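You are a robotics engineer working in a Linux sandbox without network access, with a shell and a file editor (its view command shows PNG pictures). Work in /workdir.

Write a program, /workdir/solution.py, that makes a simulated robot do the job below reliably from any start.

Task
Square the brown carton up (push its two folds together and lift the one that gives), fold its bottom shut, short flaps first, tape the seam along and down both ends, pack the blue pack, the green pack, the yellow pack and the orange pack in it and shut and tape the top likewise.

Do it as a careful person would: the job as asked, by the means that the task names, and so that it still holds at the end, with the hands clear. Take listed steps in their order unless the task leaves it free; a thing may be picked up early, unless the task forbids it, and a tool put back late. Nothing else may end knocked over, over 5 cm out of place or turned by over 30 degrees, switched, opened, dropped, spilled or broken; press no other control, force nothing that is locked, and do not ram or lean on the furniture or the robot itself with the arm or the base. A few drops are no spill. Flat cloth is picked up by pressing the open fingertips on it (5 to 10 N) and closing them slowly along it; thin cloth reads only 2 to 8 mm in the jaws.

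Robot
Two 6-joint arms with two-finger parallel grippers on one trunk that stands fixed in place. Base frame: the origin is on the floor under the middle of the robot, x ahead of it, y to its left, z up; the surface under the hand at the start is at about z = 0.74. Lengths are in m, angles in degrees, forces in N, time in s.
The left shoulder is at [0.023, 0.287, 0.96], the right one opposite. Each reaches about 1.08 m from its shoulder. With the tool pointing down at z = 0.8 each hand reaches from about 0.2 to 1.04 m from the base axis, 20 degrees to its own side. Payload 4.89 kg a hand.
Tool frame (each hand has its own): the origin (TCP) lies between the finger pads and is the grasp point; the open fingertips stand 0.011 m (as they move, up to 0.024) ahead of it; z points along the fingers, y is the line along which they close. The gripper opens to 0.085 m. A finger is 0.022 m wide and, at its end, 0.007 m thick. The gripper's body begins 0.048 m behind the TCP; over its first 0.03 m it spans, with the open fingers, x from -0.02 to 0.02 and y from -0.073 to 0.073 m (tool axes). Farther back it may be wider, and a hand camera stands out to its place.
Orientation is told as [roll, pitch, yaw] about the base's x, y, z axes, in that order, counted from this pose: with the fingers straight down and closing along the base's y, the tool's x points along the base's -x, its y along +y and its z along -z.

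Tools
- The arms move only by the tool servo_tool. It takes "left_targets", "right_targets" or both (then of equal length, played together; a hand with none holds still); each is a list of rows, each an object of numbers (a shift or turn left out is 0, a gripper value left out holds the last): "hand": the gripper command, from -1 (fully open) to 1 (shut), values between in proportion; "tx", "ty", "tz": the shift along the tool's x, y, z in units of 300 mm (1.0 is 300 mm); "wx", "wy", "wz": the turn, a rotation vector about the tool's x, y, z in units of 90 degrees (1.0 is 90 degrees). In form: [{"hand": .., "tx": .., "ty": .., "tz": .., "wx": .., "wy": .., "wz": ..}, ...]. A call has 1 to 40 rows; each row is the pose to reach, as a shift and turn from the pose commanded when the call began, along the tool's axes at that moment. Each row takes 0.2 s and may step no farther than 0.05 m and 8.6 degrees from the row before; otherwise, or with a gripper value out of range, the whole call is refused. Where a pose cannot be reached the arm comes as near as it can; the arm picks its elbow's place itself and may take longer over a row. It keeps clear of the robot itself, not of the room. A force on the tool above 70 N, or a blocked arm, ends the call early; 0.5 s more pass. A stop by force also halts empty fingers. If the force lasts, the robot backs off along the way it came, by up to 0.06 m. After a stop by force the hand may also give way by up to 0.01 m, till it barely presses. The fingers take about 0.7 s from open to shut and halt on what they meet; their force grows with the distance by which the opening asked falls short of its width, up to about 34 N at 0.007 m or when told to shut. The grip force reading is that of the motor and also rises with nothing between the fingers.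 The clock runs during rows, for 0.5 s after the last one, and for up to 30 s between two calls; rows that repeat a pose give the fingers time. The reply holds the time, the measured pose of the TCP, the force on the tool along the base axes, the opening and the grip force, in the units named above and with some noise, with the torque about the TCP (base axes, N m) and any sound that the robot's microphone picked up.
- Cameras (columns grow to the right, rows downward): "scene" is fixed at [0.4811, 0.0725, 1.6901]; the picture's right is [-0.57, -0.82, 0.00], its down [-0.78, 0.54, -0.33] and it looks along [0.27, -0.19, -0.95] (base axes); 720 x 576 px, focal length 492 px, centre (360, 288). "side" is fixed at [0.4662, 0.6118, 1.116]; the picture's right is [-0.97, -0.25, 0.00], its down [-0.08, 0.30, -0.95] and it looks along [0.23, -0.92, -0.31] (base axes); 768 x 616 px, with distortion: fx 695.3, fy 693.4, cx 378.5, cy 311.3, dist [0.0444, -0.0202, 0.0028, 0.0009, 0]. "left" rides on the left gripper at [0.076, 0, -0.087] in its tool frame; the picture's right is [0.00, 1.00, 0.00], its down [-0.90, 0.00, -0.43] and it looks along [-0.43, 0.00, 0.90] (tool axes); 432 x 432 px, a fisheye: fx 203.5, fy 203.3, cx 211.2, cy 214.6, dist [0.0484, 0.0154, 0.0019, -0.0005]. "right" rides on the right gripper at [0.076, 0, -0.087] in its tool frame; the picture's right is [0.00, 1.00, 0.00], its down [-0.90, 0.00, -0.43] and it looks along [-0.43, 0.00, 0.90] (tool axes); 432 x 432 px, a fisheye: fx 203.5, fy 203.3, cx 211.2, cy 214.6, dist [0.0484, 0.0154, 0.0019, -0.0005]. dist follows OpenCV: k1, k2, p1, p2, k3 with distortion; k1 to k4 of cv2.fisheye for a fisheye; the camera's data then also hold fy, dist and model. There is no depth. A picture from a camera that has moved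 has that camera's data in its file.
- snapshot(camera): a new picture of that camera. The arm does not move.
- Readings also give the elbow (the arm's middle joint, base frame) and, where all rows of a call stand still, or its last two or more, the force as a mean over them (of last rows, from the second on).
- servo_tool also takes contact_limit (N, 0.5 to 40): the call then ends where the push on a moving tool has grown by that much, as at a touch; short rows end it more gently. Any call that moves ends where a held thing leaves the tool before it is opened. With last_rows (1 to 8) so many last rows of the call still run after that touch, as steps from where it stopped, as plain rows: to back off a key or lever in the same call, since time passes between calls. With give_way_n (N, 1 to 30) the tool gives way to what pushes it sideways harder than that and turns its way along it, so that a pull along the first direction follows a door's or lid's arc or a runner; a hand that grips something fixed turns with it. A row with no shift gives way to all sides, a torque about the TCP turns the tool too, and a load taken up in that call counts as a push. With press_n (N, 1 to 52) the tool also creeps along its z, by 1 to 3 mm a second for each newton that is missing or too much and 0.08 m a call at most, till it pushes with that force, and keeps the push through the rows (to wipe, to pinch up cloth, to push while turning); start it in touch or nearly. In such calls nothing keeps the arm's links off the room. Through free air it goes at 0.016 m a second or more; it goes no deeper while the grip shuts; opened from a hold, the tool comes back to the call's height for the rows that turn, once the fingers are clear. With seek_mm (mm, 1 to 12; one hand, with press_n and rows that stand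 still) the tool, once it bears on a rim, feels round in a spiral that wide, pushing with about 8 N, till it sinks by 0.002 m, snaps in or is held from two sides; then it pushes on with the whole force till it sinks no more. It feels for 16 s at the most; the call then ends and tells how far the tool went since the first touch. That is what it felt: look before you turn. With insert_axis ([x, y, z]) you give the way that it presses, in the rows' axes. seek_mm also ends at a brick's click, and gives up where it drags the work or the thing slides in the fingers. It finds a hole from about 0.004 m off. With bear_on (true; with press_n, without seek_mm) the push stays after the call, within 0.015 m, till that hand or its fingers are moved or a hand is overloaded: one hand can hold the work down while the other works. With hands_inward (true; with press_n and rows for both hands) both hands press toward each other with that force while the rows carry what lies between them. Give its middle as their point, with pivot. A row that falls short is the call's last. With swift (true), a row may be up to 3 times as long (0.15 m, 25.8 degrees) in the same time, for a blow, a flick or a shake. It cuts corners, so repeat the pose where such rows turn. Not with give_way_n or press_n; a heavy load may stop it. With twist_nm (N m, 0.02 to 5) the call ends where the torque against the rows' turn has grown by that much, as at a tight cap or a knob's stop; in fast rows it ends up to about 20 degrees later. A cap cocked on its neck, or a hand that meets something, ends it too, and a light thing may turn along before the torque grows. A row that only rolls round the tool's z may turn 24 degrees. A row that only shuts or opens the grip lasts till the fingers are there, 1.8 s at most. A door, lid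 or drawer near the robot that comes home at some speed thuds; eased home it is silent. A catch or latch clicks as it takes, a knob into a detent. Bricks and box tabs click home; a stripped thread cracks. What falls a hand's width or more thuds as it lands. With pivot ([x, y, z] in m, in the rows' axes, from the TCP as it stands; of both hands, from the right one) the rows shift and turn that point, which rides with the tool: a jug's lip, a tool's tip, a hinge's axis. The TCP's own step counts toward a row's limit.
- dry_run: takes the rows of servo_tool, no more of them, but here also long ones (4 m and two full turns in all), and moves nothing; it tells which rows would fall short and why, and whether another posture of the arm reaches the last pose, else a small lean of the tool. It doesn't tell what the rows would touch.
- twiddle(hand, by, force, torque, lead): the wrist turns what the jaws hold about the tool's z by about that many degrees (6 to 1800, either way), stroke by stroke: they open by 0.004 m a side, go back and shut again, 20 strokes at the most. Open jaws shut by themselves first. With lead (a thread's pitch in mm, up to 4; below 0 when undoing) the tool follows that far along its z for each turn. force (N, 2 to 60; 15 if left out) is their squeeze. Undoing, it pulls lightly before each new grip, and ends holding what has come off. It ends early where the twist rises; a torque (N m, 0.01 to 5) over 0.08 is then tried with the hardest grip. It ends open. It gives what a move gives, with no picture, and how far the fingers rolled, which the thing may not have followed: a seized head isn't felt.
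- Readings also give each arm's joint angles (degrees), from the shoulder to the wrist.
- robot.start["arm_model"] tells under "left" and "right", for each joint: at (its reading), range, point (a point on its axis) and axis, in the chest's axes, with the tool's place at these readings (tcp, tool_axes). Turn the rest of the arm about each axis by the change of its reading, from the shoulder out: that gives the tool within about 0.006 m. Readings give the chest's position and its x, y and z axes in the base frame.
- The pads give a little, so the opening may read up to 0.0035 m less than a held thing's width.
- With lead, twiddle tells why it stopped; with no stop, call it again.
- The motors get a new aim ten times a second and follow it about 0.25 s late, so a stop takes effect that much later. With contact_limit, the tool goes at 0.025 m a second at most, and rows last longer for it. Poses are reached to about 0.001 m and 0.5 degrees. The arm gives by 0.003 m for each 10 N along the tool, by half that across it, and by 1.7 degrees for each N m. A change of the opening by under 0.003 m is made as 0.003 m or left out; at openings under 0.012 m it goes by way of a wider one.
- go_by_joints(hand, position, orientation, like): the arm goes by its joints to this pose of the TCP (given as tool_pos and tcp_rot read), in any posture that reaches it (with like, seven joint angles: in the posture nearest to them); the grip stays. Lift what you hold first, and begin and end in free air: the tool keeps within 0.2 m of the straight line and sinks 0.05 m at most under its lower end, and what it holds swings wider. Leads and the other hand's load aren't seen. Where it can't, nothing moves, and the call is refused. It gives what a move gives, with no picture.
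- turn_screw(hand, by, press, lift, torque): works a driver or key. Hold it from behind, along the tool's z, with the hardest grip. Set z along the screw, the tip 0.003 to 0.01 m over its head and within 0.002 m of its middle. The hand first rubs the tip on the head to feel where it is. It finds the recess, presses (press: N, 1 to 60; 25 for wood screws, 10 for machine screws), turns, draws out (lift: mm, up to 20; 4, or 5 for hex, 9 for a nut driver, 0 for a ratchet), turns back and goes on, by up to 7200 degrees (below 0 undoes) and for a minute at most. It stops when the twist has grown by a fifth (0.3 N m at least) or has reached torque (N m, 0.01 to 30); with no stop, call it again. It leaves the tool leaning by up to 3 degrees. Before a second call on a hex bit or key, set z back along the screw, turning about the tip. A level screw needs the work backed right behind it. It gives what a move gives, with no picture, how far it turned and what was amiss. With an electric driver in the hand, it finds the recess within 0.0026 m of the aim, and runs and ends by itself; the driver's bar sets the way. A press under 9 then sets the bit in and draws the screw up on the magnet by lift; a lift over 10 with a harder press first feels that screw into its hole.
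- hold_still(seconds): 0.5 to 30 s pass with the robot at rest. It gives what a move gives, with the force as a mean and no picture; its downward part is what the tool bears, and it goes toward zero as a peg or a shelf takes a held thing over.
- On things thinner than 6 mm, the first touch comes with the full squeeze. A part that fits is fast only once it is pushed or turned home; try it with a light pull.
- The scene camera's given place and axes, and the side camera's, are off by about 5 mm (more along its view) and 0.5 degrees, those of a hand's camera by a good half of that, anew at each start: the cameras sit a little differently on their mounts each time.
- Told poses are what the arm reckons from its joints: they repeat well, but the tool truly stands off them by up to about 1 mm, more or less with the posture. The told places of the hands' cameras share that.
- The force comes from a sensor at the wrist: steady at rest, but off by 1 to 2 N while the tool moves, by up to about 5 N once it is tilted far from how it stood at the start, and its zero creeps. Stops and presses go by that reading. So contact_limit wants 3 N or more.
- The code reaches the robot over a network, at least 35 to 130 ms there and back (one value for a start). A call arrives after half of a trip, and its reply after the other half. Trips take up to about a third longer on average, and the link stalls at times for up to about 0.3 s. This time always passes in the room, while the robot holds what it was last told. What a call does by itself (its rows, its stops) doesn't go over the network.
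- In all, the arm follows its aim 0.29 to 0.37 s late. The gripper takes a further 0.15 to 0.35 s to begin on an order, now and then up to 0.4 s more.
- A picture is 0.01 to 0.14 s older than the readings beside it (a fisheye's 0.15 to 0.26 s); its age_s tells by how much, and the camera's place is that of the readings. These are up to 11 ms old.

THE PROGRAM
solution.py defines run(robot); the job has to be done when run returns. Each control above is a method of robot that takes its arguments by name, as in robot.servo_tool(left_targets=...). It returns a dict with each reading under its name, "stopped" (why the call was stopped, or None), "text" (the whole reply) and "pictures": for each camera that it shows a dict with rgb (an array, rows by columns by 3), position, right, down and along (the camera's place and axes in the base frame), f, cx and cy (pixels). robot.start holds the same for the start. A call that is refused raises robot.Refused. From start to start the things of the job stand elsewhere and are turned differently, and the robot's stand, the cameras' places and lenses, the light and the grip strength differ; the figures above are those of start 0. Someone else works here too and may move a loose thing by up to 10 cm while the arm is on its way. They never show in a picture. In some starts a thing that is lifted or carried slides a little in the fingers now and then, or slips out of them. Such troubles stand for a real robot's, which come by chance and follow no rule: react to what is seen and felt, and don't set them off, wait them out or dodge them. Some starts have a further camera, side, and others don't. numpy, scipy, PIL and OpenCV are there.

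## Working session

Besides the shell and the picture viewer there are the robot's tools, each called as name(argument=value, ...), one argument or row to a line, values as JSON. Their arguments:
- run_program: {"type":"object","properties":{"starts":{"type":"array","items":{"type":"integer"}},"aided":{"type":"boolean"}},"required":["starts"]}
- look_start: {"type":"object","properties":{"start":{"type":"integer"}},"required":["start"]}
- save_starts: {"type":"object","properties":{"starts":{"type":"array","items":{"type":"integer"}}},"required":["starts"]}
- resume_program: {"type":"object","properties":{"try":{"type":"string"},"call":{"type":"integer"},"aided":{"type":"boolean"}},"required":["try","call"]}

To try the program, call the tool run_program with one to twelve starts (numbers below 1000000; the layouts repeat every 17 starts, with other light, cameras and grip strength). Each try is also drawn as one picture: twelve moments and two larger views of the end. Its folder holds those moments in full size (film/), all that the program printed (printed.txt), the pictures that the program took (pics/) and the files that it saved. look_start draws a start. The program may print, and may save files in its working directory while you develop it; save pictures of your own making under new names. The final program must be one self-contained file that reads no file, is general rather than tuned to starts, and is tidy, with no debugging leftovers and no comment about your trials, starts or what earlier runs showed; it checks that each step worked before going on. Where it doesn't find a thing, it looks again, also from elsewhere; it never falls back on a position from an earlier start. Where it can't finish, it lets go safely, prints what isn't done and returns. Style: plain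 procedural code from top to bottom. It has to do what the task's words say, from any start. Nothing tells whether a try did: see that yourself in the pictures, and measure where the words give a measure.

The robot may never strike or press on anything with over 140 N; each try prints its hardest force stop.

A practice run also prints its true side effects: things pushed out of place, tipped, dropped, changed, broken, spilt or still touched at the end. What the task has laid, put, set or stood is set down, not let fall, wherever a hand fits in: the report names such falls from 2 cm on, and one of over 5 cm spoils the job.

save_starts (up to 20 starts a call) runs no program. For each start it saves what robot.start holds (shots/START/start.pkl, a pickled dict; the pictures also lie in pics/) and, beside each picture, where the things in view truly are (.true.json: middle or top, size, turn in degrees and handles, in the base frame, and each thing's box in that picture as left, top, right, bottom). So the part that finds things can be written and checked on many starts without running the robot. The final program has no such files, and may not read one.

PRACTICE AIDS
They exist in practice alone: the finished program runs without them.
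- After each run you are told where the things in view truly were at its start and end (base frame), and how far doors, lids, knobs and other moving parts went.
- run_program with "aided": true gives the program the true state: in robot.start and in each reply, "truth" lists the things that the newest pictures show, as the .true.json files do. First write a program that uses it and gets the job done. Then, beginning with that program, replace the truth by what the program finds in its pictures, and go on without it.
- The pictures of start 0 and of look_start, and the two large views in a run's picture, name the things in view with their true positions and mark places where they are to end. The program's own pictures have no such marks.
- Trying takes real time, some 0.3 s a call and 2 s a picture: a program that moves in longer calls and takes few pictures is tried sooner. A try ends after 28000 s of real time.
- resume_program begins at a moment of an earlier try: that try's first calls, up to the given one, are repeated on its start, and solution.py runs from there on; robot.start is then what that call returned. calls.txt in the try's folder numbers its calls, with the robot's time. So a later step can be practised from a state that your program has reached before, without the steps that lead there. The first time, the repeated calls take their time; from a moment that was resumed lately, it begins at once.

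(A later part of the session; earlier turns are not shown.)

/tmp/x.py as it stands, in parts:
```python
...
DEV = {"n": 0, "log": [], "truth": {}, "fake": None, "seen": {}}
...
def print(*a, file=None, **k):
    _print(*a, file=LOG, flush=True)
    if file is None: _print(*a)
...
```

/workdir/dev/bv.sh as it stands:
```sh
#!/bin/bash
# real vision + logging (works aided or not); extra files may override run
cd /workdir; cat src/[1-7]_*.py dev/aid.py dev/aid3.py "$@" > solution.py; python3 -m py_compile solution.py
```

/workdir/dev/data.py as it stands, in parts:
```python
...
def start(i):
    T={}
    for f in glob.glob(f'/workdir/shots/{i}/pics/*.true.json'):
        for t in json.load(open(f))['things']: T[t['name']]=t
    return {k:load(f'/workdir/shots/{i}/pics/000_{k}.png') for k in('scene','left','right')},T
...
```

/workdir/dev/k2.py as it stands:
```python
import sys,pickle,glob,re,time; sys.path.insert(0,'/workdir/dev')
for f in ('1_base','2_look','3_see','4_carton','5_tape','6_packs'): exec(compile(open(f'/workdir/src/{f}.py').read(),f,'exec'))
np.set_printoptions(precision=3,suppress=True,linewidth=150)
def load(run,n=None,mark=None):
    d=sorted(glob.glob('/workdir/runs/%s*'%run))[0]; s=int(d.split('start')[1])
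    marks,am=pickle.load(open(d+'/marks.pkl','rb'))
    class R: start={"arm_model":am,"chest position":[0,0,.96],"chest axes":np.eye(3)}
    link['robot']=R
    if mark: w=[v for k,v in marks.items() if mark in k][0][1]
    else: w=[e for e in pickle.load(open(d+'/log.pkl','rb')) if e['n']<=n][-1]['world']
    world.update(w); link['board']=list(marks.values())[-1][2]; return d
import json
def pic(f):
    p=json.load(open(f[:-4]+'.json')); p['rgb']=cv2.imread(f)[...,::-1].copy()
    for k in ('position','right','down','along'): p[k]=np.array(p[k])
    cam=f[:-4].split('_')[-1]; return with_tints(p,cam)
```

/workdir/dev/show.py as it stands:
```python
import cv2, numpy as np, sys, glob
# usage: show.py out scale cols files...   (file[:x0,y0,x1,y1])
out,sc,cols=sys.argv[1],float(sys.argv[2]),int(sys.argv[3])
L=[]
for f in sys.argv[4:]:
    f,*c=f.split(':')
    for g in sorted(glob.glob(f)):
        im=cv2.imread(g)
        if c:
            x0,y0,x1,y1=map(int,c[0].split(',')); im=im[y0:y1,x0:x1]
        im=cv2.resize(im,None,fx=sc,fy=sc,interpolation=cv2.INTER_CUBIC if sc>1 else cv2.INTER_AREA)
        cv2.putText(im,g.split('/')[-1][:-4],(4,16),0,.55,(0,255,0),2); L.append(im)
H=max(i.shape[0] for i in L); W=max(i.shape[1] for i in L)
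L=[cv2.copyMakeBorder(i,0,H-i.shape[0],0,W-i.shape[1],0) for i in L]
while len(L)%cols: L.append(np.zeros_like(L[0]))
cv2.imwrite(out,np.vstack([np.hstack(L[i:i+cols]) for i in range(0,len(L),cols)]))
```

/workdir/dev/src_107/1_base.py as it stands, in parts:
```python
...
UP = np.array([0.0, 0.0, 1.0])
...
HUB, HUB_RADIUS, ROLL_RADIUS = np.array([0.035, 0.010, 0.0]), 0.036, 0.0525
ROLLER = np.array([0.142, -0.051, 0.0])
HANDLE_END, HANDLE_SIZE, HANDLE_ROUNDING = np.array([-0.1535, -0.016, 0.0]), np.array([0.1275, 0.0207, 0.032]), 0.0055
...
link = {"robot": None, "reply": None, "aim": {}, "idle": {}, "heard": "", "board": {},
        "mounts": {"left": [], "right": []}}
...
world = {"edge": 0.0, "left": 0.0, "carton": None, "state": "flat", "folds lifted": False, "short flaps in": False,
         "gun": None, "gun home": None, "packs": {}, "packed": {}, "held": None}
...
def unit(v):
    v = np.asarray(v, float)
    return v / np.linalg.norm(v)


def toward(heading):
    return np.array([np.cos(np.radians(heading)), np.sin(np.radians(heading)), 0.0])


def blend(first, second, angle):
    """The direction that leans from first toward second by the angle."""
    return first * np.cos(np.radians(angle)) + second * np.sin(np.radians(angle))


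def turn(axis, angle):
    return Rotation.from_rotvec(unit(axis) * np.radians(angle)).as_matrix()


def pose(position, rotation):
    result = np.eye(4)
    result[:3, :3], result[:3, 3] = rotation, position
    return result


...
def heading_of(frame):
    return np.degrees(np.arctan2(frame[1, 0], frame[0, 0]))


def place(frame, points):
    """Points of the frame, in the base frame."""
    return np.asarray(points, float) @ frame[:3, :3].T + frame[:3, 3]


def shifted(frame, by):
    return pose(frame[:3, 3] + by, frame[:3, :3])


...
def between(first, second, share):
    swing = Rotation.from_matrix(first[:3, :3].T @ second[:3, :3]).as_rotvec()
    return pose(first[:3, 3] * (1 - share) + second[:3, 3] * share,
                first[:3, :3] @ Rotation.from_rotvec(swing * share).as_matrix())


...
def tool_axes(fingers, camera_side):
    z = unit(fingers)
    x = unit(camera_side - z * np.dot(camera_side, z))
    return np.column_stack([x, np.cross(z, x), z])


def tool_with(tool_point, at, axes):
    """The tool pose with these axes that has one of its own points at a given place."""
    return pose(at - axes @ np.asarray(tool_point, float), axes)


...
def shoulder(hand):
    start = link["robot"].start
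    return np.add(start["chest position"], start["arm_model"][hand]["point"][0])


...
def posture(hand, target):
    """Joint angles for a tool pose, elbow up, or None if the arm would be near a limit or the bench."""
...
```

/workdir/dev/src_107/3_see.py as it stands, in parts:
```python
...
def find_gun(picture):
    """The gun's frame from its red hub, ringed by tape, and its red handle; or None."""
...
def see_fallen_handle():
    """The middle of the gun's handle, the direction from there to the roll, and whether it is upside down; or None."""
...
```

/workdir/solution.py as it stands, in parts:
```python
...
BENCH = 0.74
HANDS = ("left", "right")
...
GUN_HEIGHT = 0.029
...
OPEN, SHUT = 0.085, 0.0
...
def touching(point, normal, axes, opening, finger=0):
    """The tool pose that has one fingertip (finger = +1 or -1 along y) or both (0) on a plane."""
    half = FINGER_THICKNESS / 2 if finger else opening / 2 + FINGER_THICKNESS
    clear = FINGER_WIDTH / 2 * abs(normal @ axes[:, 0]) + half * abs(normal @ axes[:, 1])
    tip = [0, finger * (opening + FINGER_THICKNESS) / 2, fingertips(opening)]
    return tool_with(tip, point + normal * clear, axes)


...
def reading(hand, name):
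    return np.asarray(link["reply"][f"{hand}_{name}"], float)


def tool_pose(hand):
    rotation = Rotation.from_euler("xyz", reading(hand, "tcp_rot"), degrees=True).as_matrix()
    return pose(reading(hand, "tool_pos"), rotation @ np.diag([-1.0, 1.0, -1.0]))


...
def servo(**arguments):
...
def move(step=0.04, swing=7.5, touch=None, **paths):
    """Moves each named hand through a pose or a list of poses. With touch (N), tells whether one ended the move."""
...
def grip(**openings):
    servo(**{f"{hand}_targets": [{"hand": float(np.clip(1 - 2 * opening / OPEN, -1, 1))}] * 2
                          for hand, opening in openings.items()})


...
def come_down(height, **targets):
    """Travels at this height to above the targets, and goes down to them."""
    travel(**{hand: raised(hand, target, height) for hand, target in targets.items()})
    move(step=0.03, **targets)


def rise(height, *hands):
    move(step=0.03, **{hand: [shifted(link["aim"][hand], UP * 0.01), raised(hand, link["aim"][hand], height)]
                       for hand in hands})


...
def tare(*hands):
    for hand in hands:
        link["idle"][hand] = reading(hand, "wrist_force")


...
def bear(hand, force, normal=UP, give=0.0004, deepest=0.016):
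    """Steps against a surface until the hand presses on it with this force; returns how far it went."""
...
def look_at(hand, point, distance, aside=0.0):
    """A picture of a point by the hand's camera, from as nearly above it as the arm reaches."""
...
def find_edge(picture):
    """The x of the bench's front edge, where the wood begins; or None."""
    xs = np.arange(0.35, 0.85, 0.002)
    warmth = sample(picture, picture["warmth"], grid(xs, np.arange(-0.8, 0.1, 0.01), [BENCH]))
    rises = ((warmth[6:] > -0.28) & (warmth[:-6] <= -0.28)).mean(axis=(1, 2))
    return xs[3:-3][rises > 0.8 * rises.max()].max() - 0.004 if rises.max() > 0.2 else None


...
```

View /tmp/b.png

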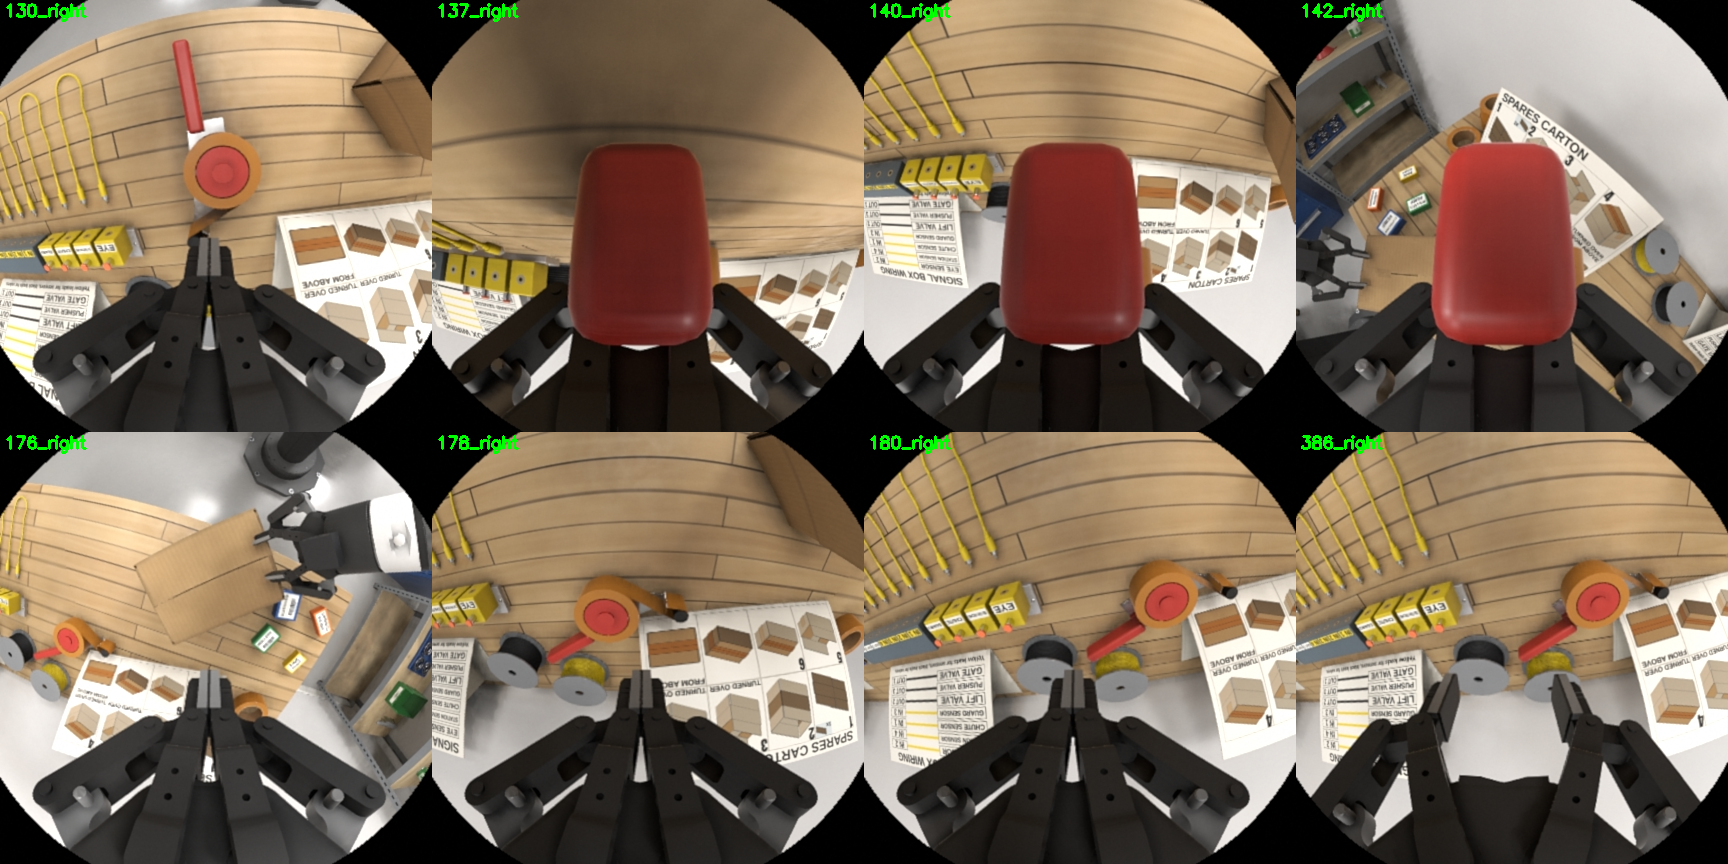

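```bash
cd /workdir/dev && cat > y5.py <<'EOF'
from k2 import *
import k2
d='/workdir/runs/107_start222/pics/'
class R: start=pickle.load(open('/workdir/shots/1/start.pkl','rb'))
link['robot']=R
link['board']={}
pic(d+'008_right.png')
world.update(edge=.638,state='standing')
home=find_gun(pic(d+'130_right.png')); print('home',home[:3,3],heading_of(home)); world['gun home']=world['gun']=home
for f in ('178','180','386'):
    g=find_gun(pic(d+f+'_right.png')); print(f,None if g is None else (g[:3,3],heading_of(g),'hub',place(g,HUB),'end',place(g,HANDLE_END),'roller',place(g,ROLLER)))
it=iter(['178','180']); k2.look_at=lambda *a,**k: pic(d+next(it)+'_right.png')
middle,along,up=see_fallen_handle(); print(middle,along,up)
goal = world["gun home"] @ pose(HANDLE_END + [0.055, 0, 0.003], tool_axes(-UP, toward(180)))
outward = unit((middle - shoulder("right")) * [1, 1, 0])
def path(slant):
    grasp = pose(middle, tool_axes(blend(-UP, outward, slant[0]), turn(UP, slant[1]) @ -along))
    drawn, over = shifted(grasp, UP * 0.02 - outward * 0.1), shifted(goal, UP * 0.05)
    return [shifted(grasp, -grasp[:3, 2] * 0.1), grasp, drawn, between(drawn, over, 0.5), over]
for tw in (0,24,-24):
  for lean in range(5,75,10):
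    print(tw,lean,[None if (q:=posture('right',p)) is None else q.round(0)[3:].tolist() for p in path((lean,tw))])
print(np.array(R.start['arm_model']['right']['range']))
EOF
python3 y5.py; ls -d ../runs/07[2-9]* ../runs/08[0-9]* ../runs/09*
```

```text
home [ 0.866 -0.533  0.769] 2.11173964020047
178 (array([ 1.069, -0.507,  0.769]), np.float64(121.87265542209326), 'hub', array([ 1.042, -0.482,  0.769]), 'end', array([ 1.164, -0.628,  0.769]), 'roller', array([ 1.038, -0.359,  0.769]))
180 (array([ 1.07 , -0.507,  0.769]), np.float64(122.19173853893915), 'hub', array([ 1.043, -0.483,  0.769]), 'end', array([ 1.166, -0.629,  0.769]), 'roller', array([ 1.038, -0.36 ,  0.769]))
386 (array([ 1.068, -0.508,  0.769]), np.float64(122.53618381610197), 'hub', array([ 1.041, -0.484,  0.769]), 'end', array([ 1.164, -0.629,  0.769]), 'roller', array([ 1.035, -0.361,  0.769]))
[ 1.123 -0.574  0.785] [-0.489  0.851 -0.193] False
0 5 [None, None, None, [113.0, 91.0, -79.0], [123.0, 90.0, -23.0]]
0 15 [None, None, [111.0, 88.0, -138.0], [123.0, 93.0, -79.0], [123.0, 90.0, -23.0]]
0 25 [None, None, [133.0, 86.0, -137.0], [132.0, 95.0, -78.0], [123.0, 90.0, -23.0]]
0 35 [[138.0, 85.0, -135.0], None, [152.0, 85.0, -136.0], [141.0, 97.0, -77.0], [123.0, 90.0, -23.0]]
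0 45 [[159.0, 83.0, -133.0], None, [168.0, 83.0, -133.0], [150.0, 100.0, -75.0], [123.0, 90.0, -23.0]]
0 55 [[178.0, 82.0, -129.0], None, [183.0, 82.0, -129.0], [158.0, 102.0, -73.0], [123.0, 90.0, -23.0]]
0 65 [[194.0, 81.0, -123.0], None, [197.0, 81.0, -124.0], [166.0, 104.0, -70.0], [123.0, 90.0, -23.0]]
24 5 [None, None, None, [113.0, 91.0, -91.0], [123.0, 90.0, -23.0]]
24 15 [None, None, [111.0, 88.0, -161.0], [123.0, 94.0, -90.0], [123.0, 90.0, -23.0]]
24 25 [None, None, [133.0, 86.0, -160.0], [132.0, 97.0, -89.0], [123.0, 90.0, -23.0]]
24 35 [[138.0, 85.0, -158.0], None, [152.0, 85.0, -158.0], [141.0, 100.0, -88.0], [123.0, 90.0, -23.0]]
24 45 [[159.0, 83.0, -155.0], None, [168.0, 83.0, -155.0], [150.0, 103.0, -85.0], [123.0, 90.0, -23.0]]
24 55 [[178.0, 82.0, -151.0], None, [183.0, 82.0, -151.0], [158.0, 106.0, -83.0], [123.0, 90.0, -23.0]]
24 65 [[194.0, 81.0, -144.0], None, [197.0, 81.0, -144.0], [166.0, 108.0, -79.0], [123.0, 90.0, -23.0]]
-24 5 [None, None, None, [113.0, 91.0, -68.0], [123.0, 90.0, -23.0]]
-24 15 [None, None, [111.0, 88.0, -115.0], [123.0, 92.0, -68.0], [123.0, 90.0, -23.0]]
-24 25 [None, None, [133.0, 86.0, -115.0], [132.0, 94.0, -68.0], [123.0, 90.0, -23.0]]
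-24 35 [[138.0, 85.0, -115.0], None, [152.0, 85.0, -115.0], [141.0, 95.0, -67.0], [123.0, 90.0, -23.0]]
-24 45 [[159.0, 83.0, -114.0], None, [168.0, 83.0, -115.0], [149.0, 97.0, -67.0], [123.0, 90.0, -23.0]]
-24 55 [[178.0, 82.0, -113.0], None, [183.0, 82.0, -113.0], [158.0, 99.0, -66.0], [123.0, 90.0, -23.0]]
-24 65 [[194.0, 81.0, -110.0], None, [197.0, 81.0, -111.0], [166.0, 101.0, -64.0], [123.0, 90.0, -23.0]]
[[-170.  170.]
 [ -95.  112.]
 [   0.    0.]
 [   2.  164.]
 [ -66.  273.]
 [-170.  170.]
 [-175.  175.]]
../runs/072_start0
../runs/072_start1
../runs/072_start12
../runs/072_start14
../runs/072_start3
../runs/072_start5
../runs/072_start7
../runs/072_start9
../runs/073_start14
../runs/074_start14
../runs/075_start0
../runs/076_start9
../runs/077_start3
../runs/078_start137
../runs/079_start12
../runs/079_start13
../runs/079_start16
../runs/079_start2
../runs/079_start5
../runs/079_start8
../runs/080_start12
../runs/081_start143
../runs/081_start144
../runs/081_start145
../runs/081_start146
../runs/081_start147
../runs/081_start148
../runs/081_start149
../runs/081_start150
../runs/081_start151
../runs/081_start152
../runs/081_start153
../runs/081_start154
../runs/082_start147
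../runs/083_start146
../runs/083_start147
../runs/084_start5
../runs/085_start2
../runs/086_start2
../runs/087_start155
../runs/087_start156
../runs/087_start157
../runs/087_start158
../runs/087_start159
../runs/087_start160
../runs/087_start161
../runs/087_start162
../runs/087_start163
../runs/087_start164
../runs/087_start165
../runs/087_start166
../runs/088_start167
../runs/088_start168
../runs/088_start169
../runs/088_start170
../runs/088_start171
../runs/088_start172
../runs/088_start173
../runs/088_start174
../runs/088_start175
../runs/088_start176
../runs/088_start177
../runs/088_start178
../runs/089_start174
../runs/090_start174
../runs/091_start174
../runs/092_start5
../runs/093_start0
../runs/093_start12
../runs/093_start2
../runs/093_start4
../runs/093_start7
../runs/093_start9
../runs/094_start12
../runs/095_start9
../runs/096_start179
../runs/096_start180
../runs/096_start181
../runs/096_start182
../runs/096_start183
../runs/096_start184
../runs/096_start185
../runs/096_start186
../runs/096_start187
../runs/096_start188
../runs/096_start189
../runs/096_start190
../runs/097_start135
../runs/097_start161
../runs/097_start182
../runs/098_start182
../runs/099_start182
```

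```bash
cd /workdir && for d in runs/072_* runs/079_* runs/078_* runs/083_start146; do echo "$d: $(grep -h 'edge \|handle' $d/printed.txt | head -2 | cut -c1-230 | tr '\n' ' ')"; done; cd dev; cat > y6.py <<'EOF'
from k2 import *
class R: start=pickle.load(open('/workdir/shots/1/start.pkl','rb'))
link['robot']=R
for edge in (.55,.64,.70):
  world['edge']=edge
  for z in (.77,.80):
    o=[]
    for y in (-.3,-.4,-.5,-.6):
        best=(0,0)
        for lean in range(20,90,10):
            for x in np.arange(1.2,.9,-.005):
                p=np.array([x,y,z]); out=unit((p-shoulder('right'))*[1,1,0])
                if posture('right',tool_with([0,0,.02],p,tool_axes(blend(-UP,out,lean),out))) is not None: best=max(best,(round(x,3),lean)); break
        o.append(best)
    print(edge,z,[(float(a),b) for a,b in o])
EOF
python3 y6.py; cat aid.py | head -60; ls ../runs | grep -E "137|146"
```

```text
runs/072_start0: edge 0.552 box [ 0.7065 -0.179 ] None 
runs/072_start1: edge 0.654 box [ 0.763  -0.1643] None 
runs/072_start12: edge 0.550 box [ 0.7015 -0.2337] None 
runs/072_start14: edge 0.604 box [ 0.7131 -0.1078] None 
runs/072_start3: edge 0.600 box [ 0.7025 -0.1089] None 
runs/072_start5: edge 0.602 box [ 0.711 -0.111] None 
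runs/072_start7: edge 0.704 box [ 0.8129 -0.1484] None 
runs/072_start9: edge 0.504 box [ 0.7078 -0.1488] None 
runs/079_start12: 
runs/079_start13: 
runs/079_start16: 
runs/079_start2: 
runs/079_start5: 
runs/079_start8: 
runs/078_start137: handle (array([ 1.0932, -0.4971,  0.7733]), array([-0.3593,  0.932 , -0.0479])) None 
runs/083_start146: 
0.55 0.77 [(0.945, 20), (0.955, 20), (0.95, 20), (0.935, 20)]
0.55 0.8 [(0.945, 20), (0.955, 20), (0.95, 20), (0.935, 20)]
0.64 0.77 [(0.945, 20), (0.955, 20), (0.95, 20), (0.935, 20)]
0.64 0.8 [(0.945, 20), (0.955, 20), (0.95, 20), (0.935, 20)]
0.7 0.77 [(0.945, 20), (0.955, 20), (0.95, 20), (0.935, 20)]
0.7 0.8 [(0.945, 20), (0.955, 20), (0.95, 20), (0.935, 20)]
# ---------------------------------------------------------------- DEV: truth in place of vision
import pickle, sys
np.set_printoptions(precision=4, suppress=True, linewidth=170)
DEV = {"n": 0, "log": [], "truth": {}, "fake": None, "seen": {}}
_servo = servo
LOG = open("moves.txt", "w"); _print = print
def print(*a, file=None, **k):
    _print(*a, file=LOG, flush=True)
    if file is None: _print(*a)
def where():
    f = sys._getframe(2); out = []
    while f:
        if f.f_code.co_name not in ("move", "servo", "run", "<module>", "<dictcomp>") and f.f_code.co_filename == where.__code__.co_filename: out.append("%s:%d" % (f.f_code.co_name, f.f_lineno))
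        f = f.f_back
    return " ".join(out[:3])
def servo(**a):
    r = _servo(**a); DEV["n"] += 1
    if DEV["fake"] is None:
        odd = [l[:150] for l in r["text"].split("\n") if l.startswith("heard") or "out of reach" in l]
        if True:
            print(file=LOG, flush=True, *["%d t%.0f %s |" % (DEV["n"], r["time"], where())], *["%s %s F%s g%.4f" % (h[0], r[h + "_tool_pos"], r[h + "_wrist_force"], r[h + "_finger_gap"]) for h in HANDS], *[(r["stopped"] or "")[:90]], *odd)
    return r
def snapshot(camera):
    r = link["robot"].snapshot(camera=camera); p = r["pictures"][camera]; DEV["n"] += 1; t = r.get("truth") or []
    if isinstance(t, dict): t = t.get("things", t)
    DEV["truth"] = {x["name"]: x for x in t}; DEV["seen"].update(DEV["truth"])
    if DEV["fake"] is None:
        DEV["log"].append(dict(n=DEV["n"], cam=camera, where=where(), truth=DEV["truth"], world=pickle.loads(pickle.dumps(world)), tool={h: tool_pose(h) for h in HANDS}, gap={h: float(reading(h, "finger_gap")) for h in HANDS}))
        pickle.dump(DEV["log"], open("log.pkl", "wb"))
    return p
def true_carton(T, state):
    if state == "flat":
        if "brown carton" in T: t = T["brown carton"]; return level_pose(*t["centre"][:2], t["yaw"]) @ pose([.075, 0, 0], np.eye(3))
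        t = T["brown carton inside"]; return level_pose(*t["top"][:2], t["yaw"]) @ pose([.075, .042, 0], np.eye(3))
    A = []; B = []
    for e, s in (("bottom", -1), ("top", 1)):
        for n, p in (("front", [0, s * .048, -.0768]), ("back", [0, s * .048, .0768]), ("left", [-.1068, s * .0435, 0]), ("right", [.1068, s * .0435, 0])):
            t = T.get(f"brown carton {n} {e} flap")
            if t: A.append(p); B.append(t["pivot"])
    for n, p in (("", [0, 0, -.0768]), (" back wall", [0, 0, .0768]), (" left wall", [-.1068, 0, 0]), (" right wall", [.1068, 0, 0])):
        t = T.get("brown carton" + n)
        if t: A.append(p); B.append(t["centre"])
    A = np.array(A); B = np.array(B); R = Rotation.align_vectors(B - B.mean(0), A - A.mean(0))[0].as_matrix()
    c = B.mean(0) - R @ A.mean(0)
    F = level_pose(c[0], c[1], heading_of(R), c[2] - BENCH)
    return F
def flap_text(T):
    return {n.replace("brown carton ", "").replace(" flap", "").replace(" bottom", "B").replace(" top", "T"): t["now"] for n, t in T.items() if "now" in t and abs(t["now"]) > .9 and n[-9:] not in ("back wall", "left wall")}
def true_thing(T, name, height):
    t = T[name]; return level_pose(*t["centre"][:2], t["yaw"], height)
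def say(tag, F, *more):
    if DEV["fake"] is None: print("   >>", tag, F[:3, 3], "%.1f" % heading_of(F), *more)
071_start137
078_start137
081_start146
083_start146
```

```bash
cd /workdir/dev; sed -i 's/tool_axes(blend(-UP,out,lean),out)/tool_axes(blend(-UP,out,lean),np.cross(UP,out))/' y6.py; python3 y6.py; cd ..; python3 dev/show.py /tmp/b.png 0.6 4 $(for d in runs/072_* runs/079_* runs/083_start146 runs/071_start137; do if [[ $d == *072* ]]; then ls $d/pics/*_scene.png | tail -1; else ls $d/film/0[7-9]*.png | head -1; fi; done); grep -n "fetch_gun\|see_fallen" runs/083_start146/moves.txt | head -8 | cut -c1-200; cat runs/083_start146/printed.txt | head
```

```text
0.55 0.77 [(1.135, 60), (1.14, 60), (1.14, 60), (1.125, 60)]
0.55 0.8 [(1.14, 60), (1.145, 60), (1.145, 60), (1.13, 60)]
0.64 0.77 [(1.135, 60), (1.14, 60), (1.14, 60), (1.125, 60)]
0.64 0.8 [(1.14, 60), (1.145, 60), (1.145, 60), (1.13, 60)]
0.7 0.77 [(1.135, 60), (1.14, 60), (1.14, 60), (1.125, 60)]
0.7 0.8 [(1.14, 60), (1.145, 60), (1.145, 60), (1.13, 60)]
229:206 t382 travel:329 look_at:478 see_fallen_handle:713 | l [0.4021, 0.4507, 1.1004] F[0.1, 0.0, 1.0] g0.0000 r [0.9986, -0.5274, 1.002] F[0.2, -1.2, 0.3] g0.0000 
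230:208 t384 travel:329 look_at:478 see_fallen_handle:713 | l [0.4018, 0.4508, 1.1006] F[-0.1, -0.1, 0.8] g0.0000 r [0.9591, -0.7038, 0.9885] F[0.4, -0.7, -0.3] g0.0000 
231:210 t388 travel:329 look_at:478 see_fallen_handle:713 | l [0.4017, 0.4507, 1.1006] F[-0.2, -0.2, 1.2] g0.0000 r [0.9982, -0.3974, 1.0019] F[-1.3, -0.4, 0.4] g0.0000 
232:212 t391 travel:329 look_at:478 see_fallen_handle:713 | l [0.4017, 0.4508, 1.1006] F[-0.5, 0.1, 1.2] g0.0000 r [1.0013, -0.6211, 1.0008] F[-0.2, -0.4, 0.4] g0.0000 
246:229 t422 travel:329 look_at:478 see_fallen_handle:713 | l [0.4016, 0.4507, 1.1004] F[-0.3, -0.3, 1.1] g0.0000 r [0.9983, -0.5284, 1.0017] F[-0.5, -0.4, 0.1] g0.0600 
247:231 t424 travel:329 look_at:478 see_fallen_handle:713 | l [0.4021, 0.4501, 1.1005] F[-0.3, -0.4, 0.9] g0.0000 r [0.9589, -0.7051, 0.9889] F[-0.6, -0.3, 0.3] g0.0600 
248:233 t426 travel:329 look_at:478 see_fallen_handle:713 | l [0.4015, 0.4509, 1.1005] F[-0.1, 0.2, 0.7] g0.0000 r [0.9982, -0.3944, 1.002] F[-0.7, -1.1, -1.2] g0.0600 
249:235 t428 travel:329 look_at:478 see_fallen_handle:713 | l [0.4018, 0.4506, 1.1005] F[0.0, -0.2, 1.1] g0.0000 r [0.9999, -0.6224, 1.0003] F[-0.1, -0.4, 0.9] g0.0600 
Trying to put the tape gun back: the tape gun has slipped out of the fingers.
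Trying to pack the orange pack: the orange pack is not between the fingers.
Trying to shut and tape its top: the tape gun has slipped out of the fingers.
Trying to shut and tape its top: a pose is out of reach.
Trying to shut and tape its top: a pose is out of reach.
Trying to shut and tape its top: a pose is out of reach.
Trying to shut and tape its top: a pose is out of reach.
Trying to shut and tape its top: a pose is out of reach.
Trying to put the tape gun back: a pose is out of reach.
Trying to put the tape gun back: a pose is out of reach.
```

View /tmp/b.png

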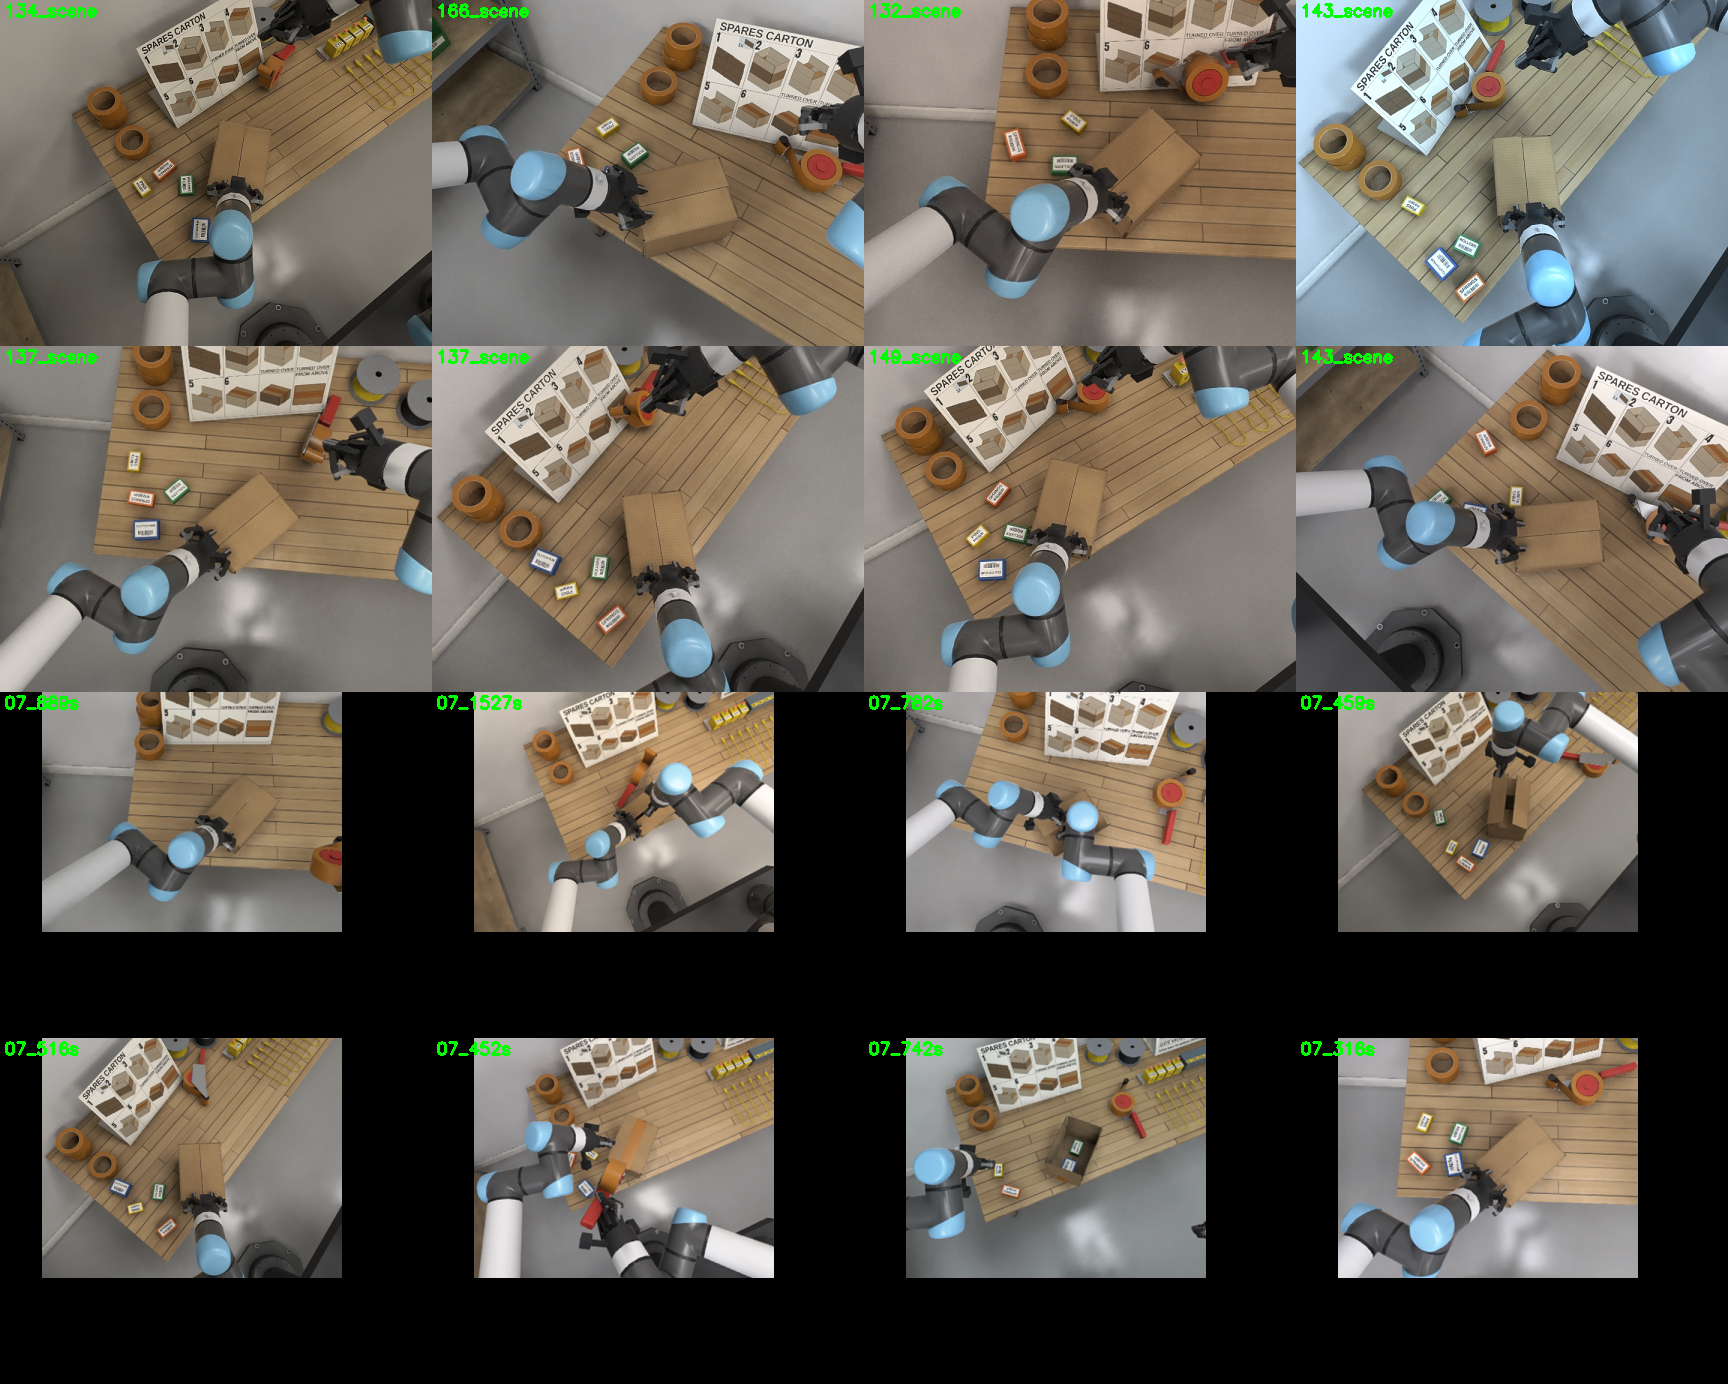

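```bash
cd /workdir && cat > dev/res3.py <<'EOF'
"""res3.py RUN : shim for resuming a FINAL-build run (no log): rebuilds what it can from the pictures; calls experiment()"""
import sys; sys.path.insert(0,'/workdir/dev')
from k2 import *
import base64
d=sorted(glob.glob("/workdir/runs/%s*"%sys.argv[1]))[0]; s=int(d.split('start')[1])%17
am=pickle.load(open('/workdir/shots/%d/start.pkl'%s,'rb'))['arm_model']
P=sorted((g for g in glob.glob(d+'/pics/*.png') if not g.split('/')[-1].startswith('000')),key=lambda g:int(g.split('/')[-1].split('_')[0]))
link['board']={}; first=pic([g for g in P if 'right' in g][0]); pic([g for g in P if 'left' in g][0])
home=next(g for g in (find_gun(pic(f)) for f in P[1:]) if g is not None)
w=dict(edge=find_edge(first),gun=home); w['gun home']=home
print(w['edge'],home[:3,3],heading_of(home))
blob=base64.b64encode(pickle.dumps((w,am,link['board']))).decode()
open('/workdir/solution.py','a').write('''
import base64
def run(robot):
    w, am, link["board"] = pickle.loads(base64.b64decode(%r)); world.update(w)
    robot.start.update({"arm_model": am, "chest position": [0, 0, .96], "chest axes": np.eye(3)})
    link.update(robot=robot); servo(left_targets=[{"tx": 0.}], right_targets=[{"tx": 0.}])
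    for h in HANDS: link["aim"][h] = tool_pose(h)
    experiment()
'''%blob)
EOF
cat > dev/x18.py <<'EOF'
# DEV: can a fingertip on the roll drag the gun?
def tell(tag):
    p = look_at("right", np.array([1.0, -0.48, BENCH]), 0.35); g = find_gun(p); t = DEV["truth"].get("red tape gun")
    _print(tag, None if g is None else (place(g, HUB), round(heading_of(g))), t and (t["centre"], t["yaw"], t["tilt"])); return g
def experiment():
    g = tell("before")
    for force in (4, 10):
        hub = place(g, HUB + [0, 0, GUN_HEIGHT]); outward = unit((hub - shoulder("right")) * [1, 1, 0])
        on = touching(hub, UP, tool_axes(blend(-UP, outward, 45), np.cross(UP, outward)), SHUT)
        grip(right=SHUT); come_down(1.0, right=shifted(on, UP * 0.03 - outward * 0.02)); tare("right")
        move(step=0.005, right=shifted(on, UP * 0.002)); bear("right", force)
        for k in range(3):
            move(step=0.005, right=shifted(link["aim"]["right"], -outward * 0.012)); _print(force, "F", reading("right", "wrist_force") - link["idle"]["right"])
        rise(1.0, "right"); g = tell("after %d" % force)
EOF
bash dev/bv.sh dev/x18.py && python3 dev/res3.py 107_start222
```

```text
0.6540000000000002 [ 0.866 -0.529  0.769] 2.3847165744050725
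```

resume_program(
  try="107_start222",
  call=121,
  aided=true,
)

```text
start 222: the program ran to its end; ended at 327 s after 31 calls; force stops 0; side effects: none; picture: runs/108_start222/film.png
truly, at the start (base frame, m): brown carton middle [0.769, -0.147, 0.742], turned -72.0 degrees; blue pack middle [0.76, 0.042, 0.757], turned -166.0 degrees; brown carton inside top [0.729, -0.16, 0.818], turned -72.0 degrees; green pack middle [0.863, 0.034, 0.755], turned 162.0 degrees; yellow pack middle [0.898, 0.149, 0.753], turned 161.0 degrees; orange pack middle [0.761, 0.16, 0.754], turned 49.0 degrees; brown carton back bottom flap middle [0.735, -0.316, 0.751], turned to 0.0 degrees (shut 90.0, open 0.0); brown carton right bottom flap middle [0.748, -0.343, 0.744], turned to -0.0 degrees (shut 90.0, open 0.0); brown carton front bottom flap middle [0.687, -0.174, 0.742], turned to 0.0 degrees (shut 90.0, open 0.0); brown carton left bottom flap middle [0.681, -0.144, 0.748], turned to 0.0 degrees (shut 90.0, open 0.0); brown carton back wall middle [0.816, -0.289, 0.751], turned to 178.0 degrees (shut 90.0, open 0.0); brown carton right wall middle [0.826, -0.318, 0.744], turned to 2.0 degrees (shut 90.0, open 0.0); brown carton left wall middle [0.76, -0.118, 0.748], turned to 2.0 degrees (shut 90.0, open 0.0); brown carton back top flap middle [0.898, -0.262, 0.751], turned to 0.0 degrees (shut 90.0, open 0.0); brown carton right top flap middle [0.904, -0.291, 0.744], turned to -0.0 degrees (shut 90.0, open 0.0)
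truly, at the end (base frame, m): brown carton middle [0.701, -0.214, 0.864], turned -45.0 degrees; blue pack middle [0.76, 0.042, 0.757], turned -166.0 degrees; brown carton inside top [0.755, -0.159, 0.906], turned -45.0 degrees; green pack middle [0.863, 0.034, 0.755], turned 162.0 degrees; yellow pack middle [0.898, 0.149, 0.753], turned 161.0 degrees; orange pack middle [0.761, 0.16, 0.754], turned 49.0 degrees; red tape gun middle [1.003, -0.5, 0.769], turned 123.0 degrees; brown carton right wall middle [0.833, -0.237, 0.864], turned to 87.7 degrees (shut 90.0, open 0.0); brown carton right bottom flap middle [0.807, -0.209, 0.909], turned to 88.7 degrees (shut 90.0, open 0.0); brown carton right top flap middle [0.832, -0.236, 0.782], turned to 1.4 degrees (shut 90.0, open 0.0); yellow plug middle [0.912, -0.735, 0.746], turned -90.0 degrees; brown carton front bottom flap middle [0.723, -0.192, 0.935], turned to 52.7 degrees (shut 90.0, open 0.0); carton leaflet middle [1.144, -0.207, 0.873], turned -81.0 degrees; brown carton back bottom flap middle [0.792, -0.13, 0.935], turned to 52.6 degrees (shut 90.0, open 0.0); yellow cable reel middle [1.251, -0.57, 0.775], turned 0.0 degrees; yellow plug middle [0.912, -0.785, 0.746], turned -90.0 degrees
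truly, parts that move: brown carton back bottom flap turns from 90 (shut) to 0 (open) degrees: 0 at the start, -0.1 to 90.4 on the way, 52.6 at the end; brown carton right bottom flap turns from 90 (shut) to 0 (open) degrees: -0 at the start, -0 to 94.5 on the way, 88.7 at the end; brown carton front bottom flap turns from 90 (shut) to 0 (open) degrees: 0 at the start, -0.4 to 90.3 on the way, 52.7 at the end; brown carton left bottom flap turns from 90 (shut) to 0 (open) degrees: 0 at the start, 0 to 93.9 on the way, 88.7 at the end; brown carton back wall turns from 90 (shut) to 0 (open) degrees: 178 at the start, 45 to 178 on the way, 92.3 at the end; brown carton right wall turns from 90 (shut) to 0 (open) degrees: 2 at the start, 2 to 135 on the way, 87.7 at the end; brown carton left wall turns from 90 (shut) to 0 (open) degrees: 2 at the start, 2 to 135 on the way, 87.7 at the end; brown carton back top flap turns from 90 (shut) to 0 (open) degrees: 0 at the start, -0.4 to 1.3 on the way, 1.2 at the end
before (array([ 1.0426, -0.4821,  0.769 ]), 122) ([1.074, -0.506, 0.769], 122.0, 0)
4 F [ 3.1 -1.1  4.6]
4 F [1.9 0.1 5.1]
4 F [ 3.1 -0.1  5. ]
after 4 (array([ 1.0073, -0.4781,  0.769 ]), 123) ([1.039, -0.503, 0.769], 123.0, 0)
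10 F [ 4.1 -0.1  8. ]
10 F [3.8 0.3 8.7]
10 F [3.5 0.7 8.8]
after 10 (array([ 0.9715, -0.4754,  0.769 ]), 123) ([1.003, -0.5, 0.769], 123.0, 0)
```

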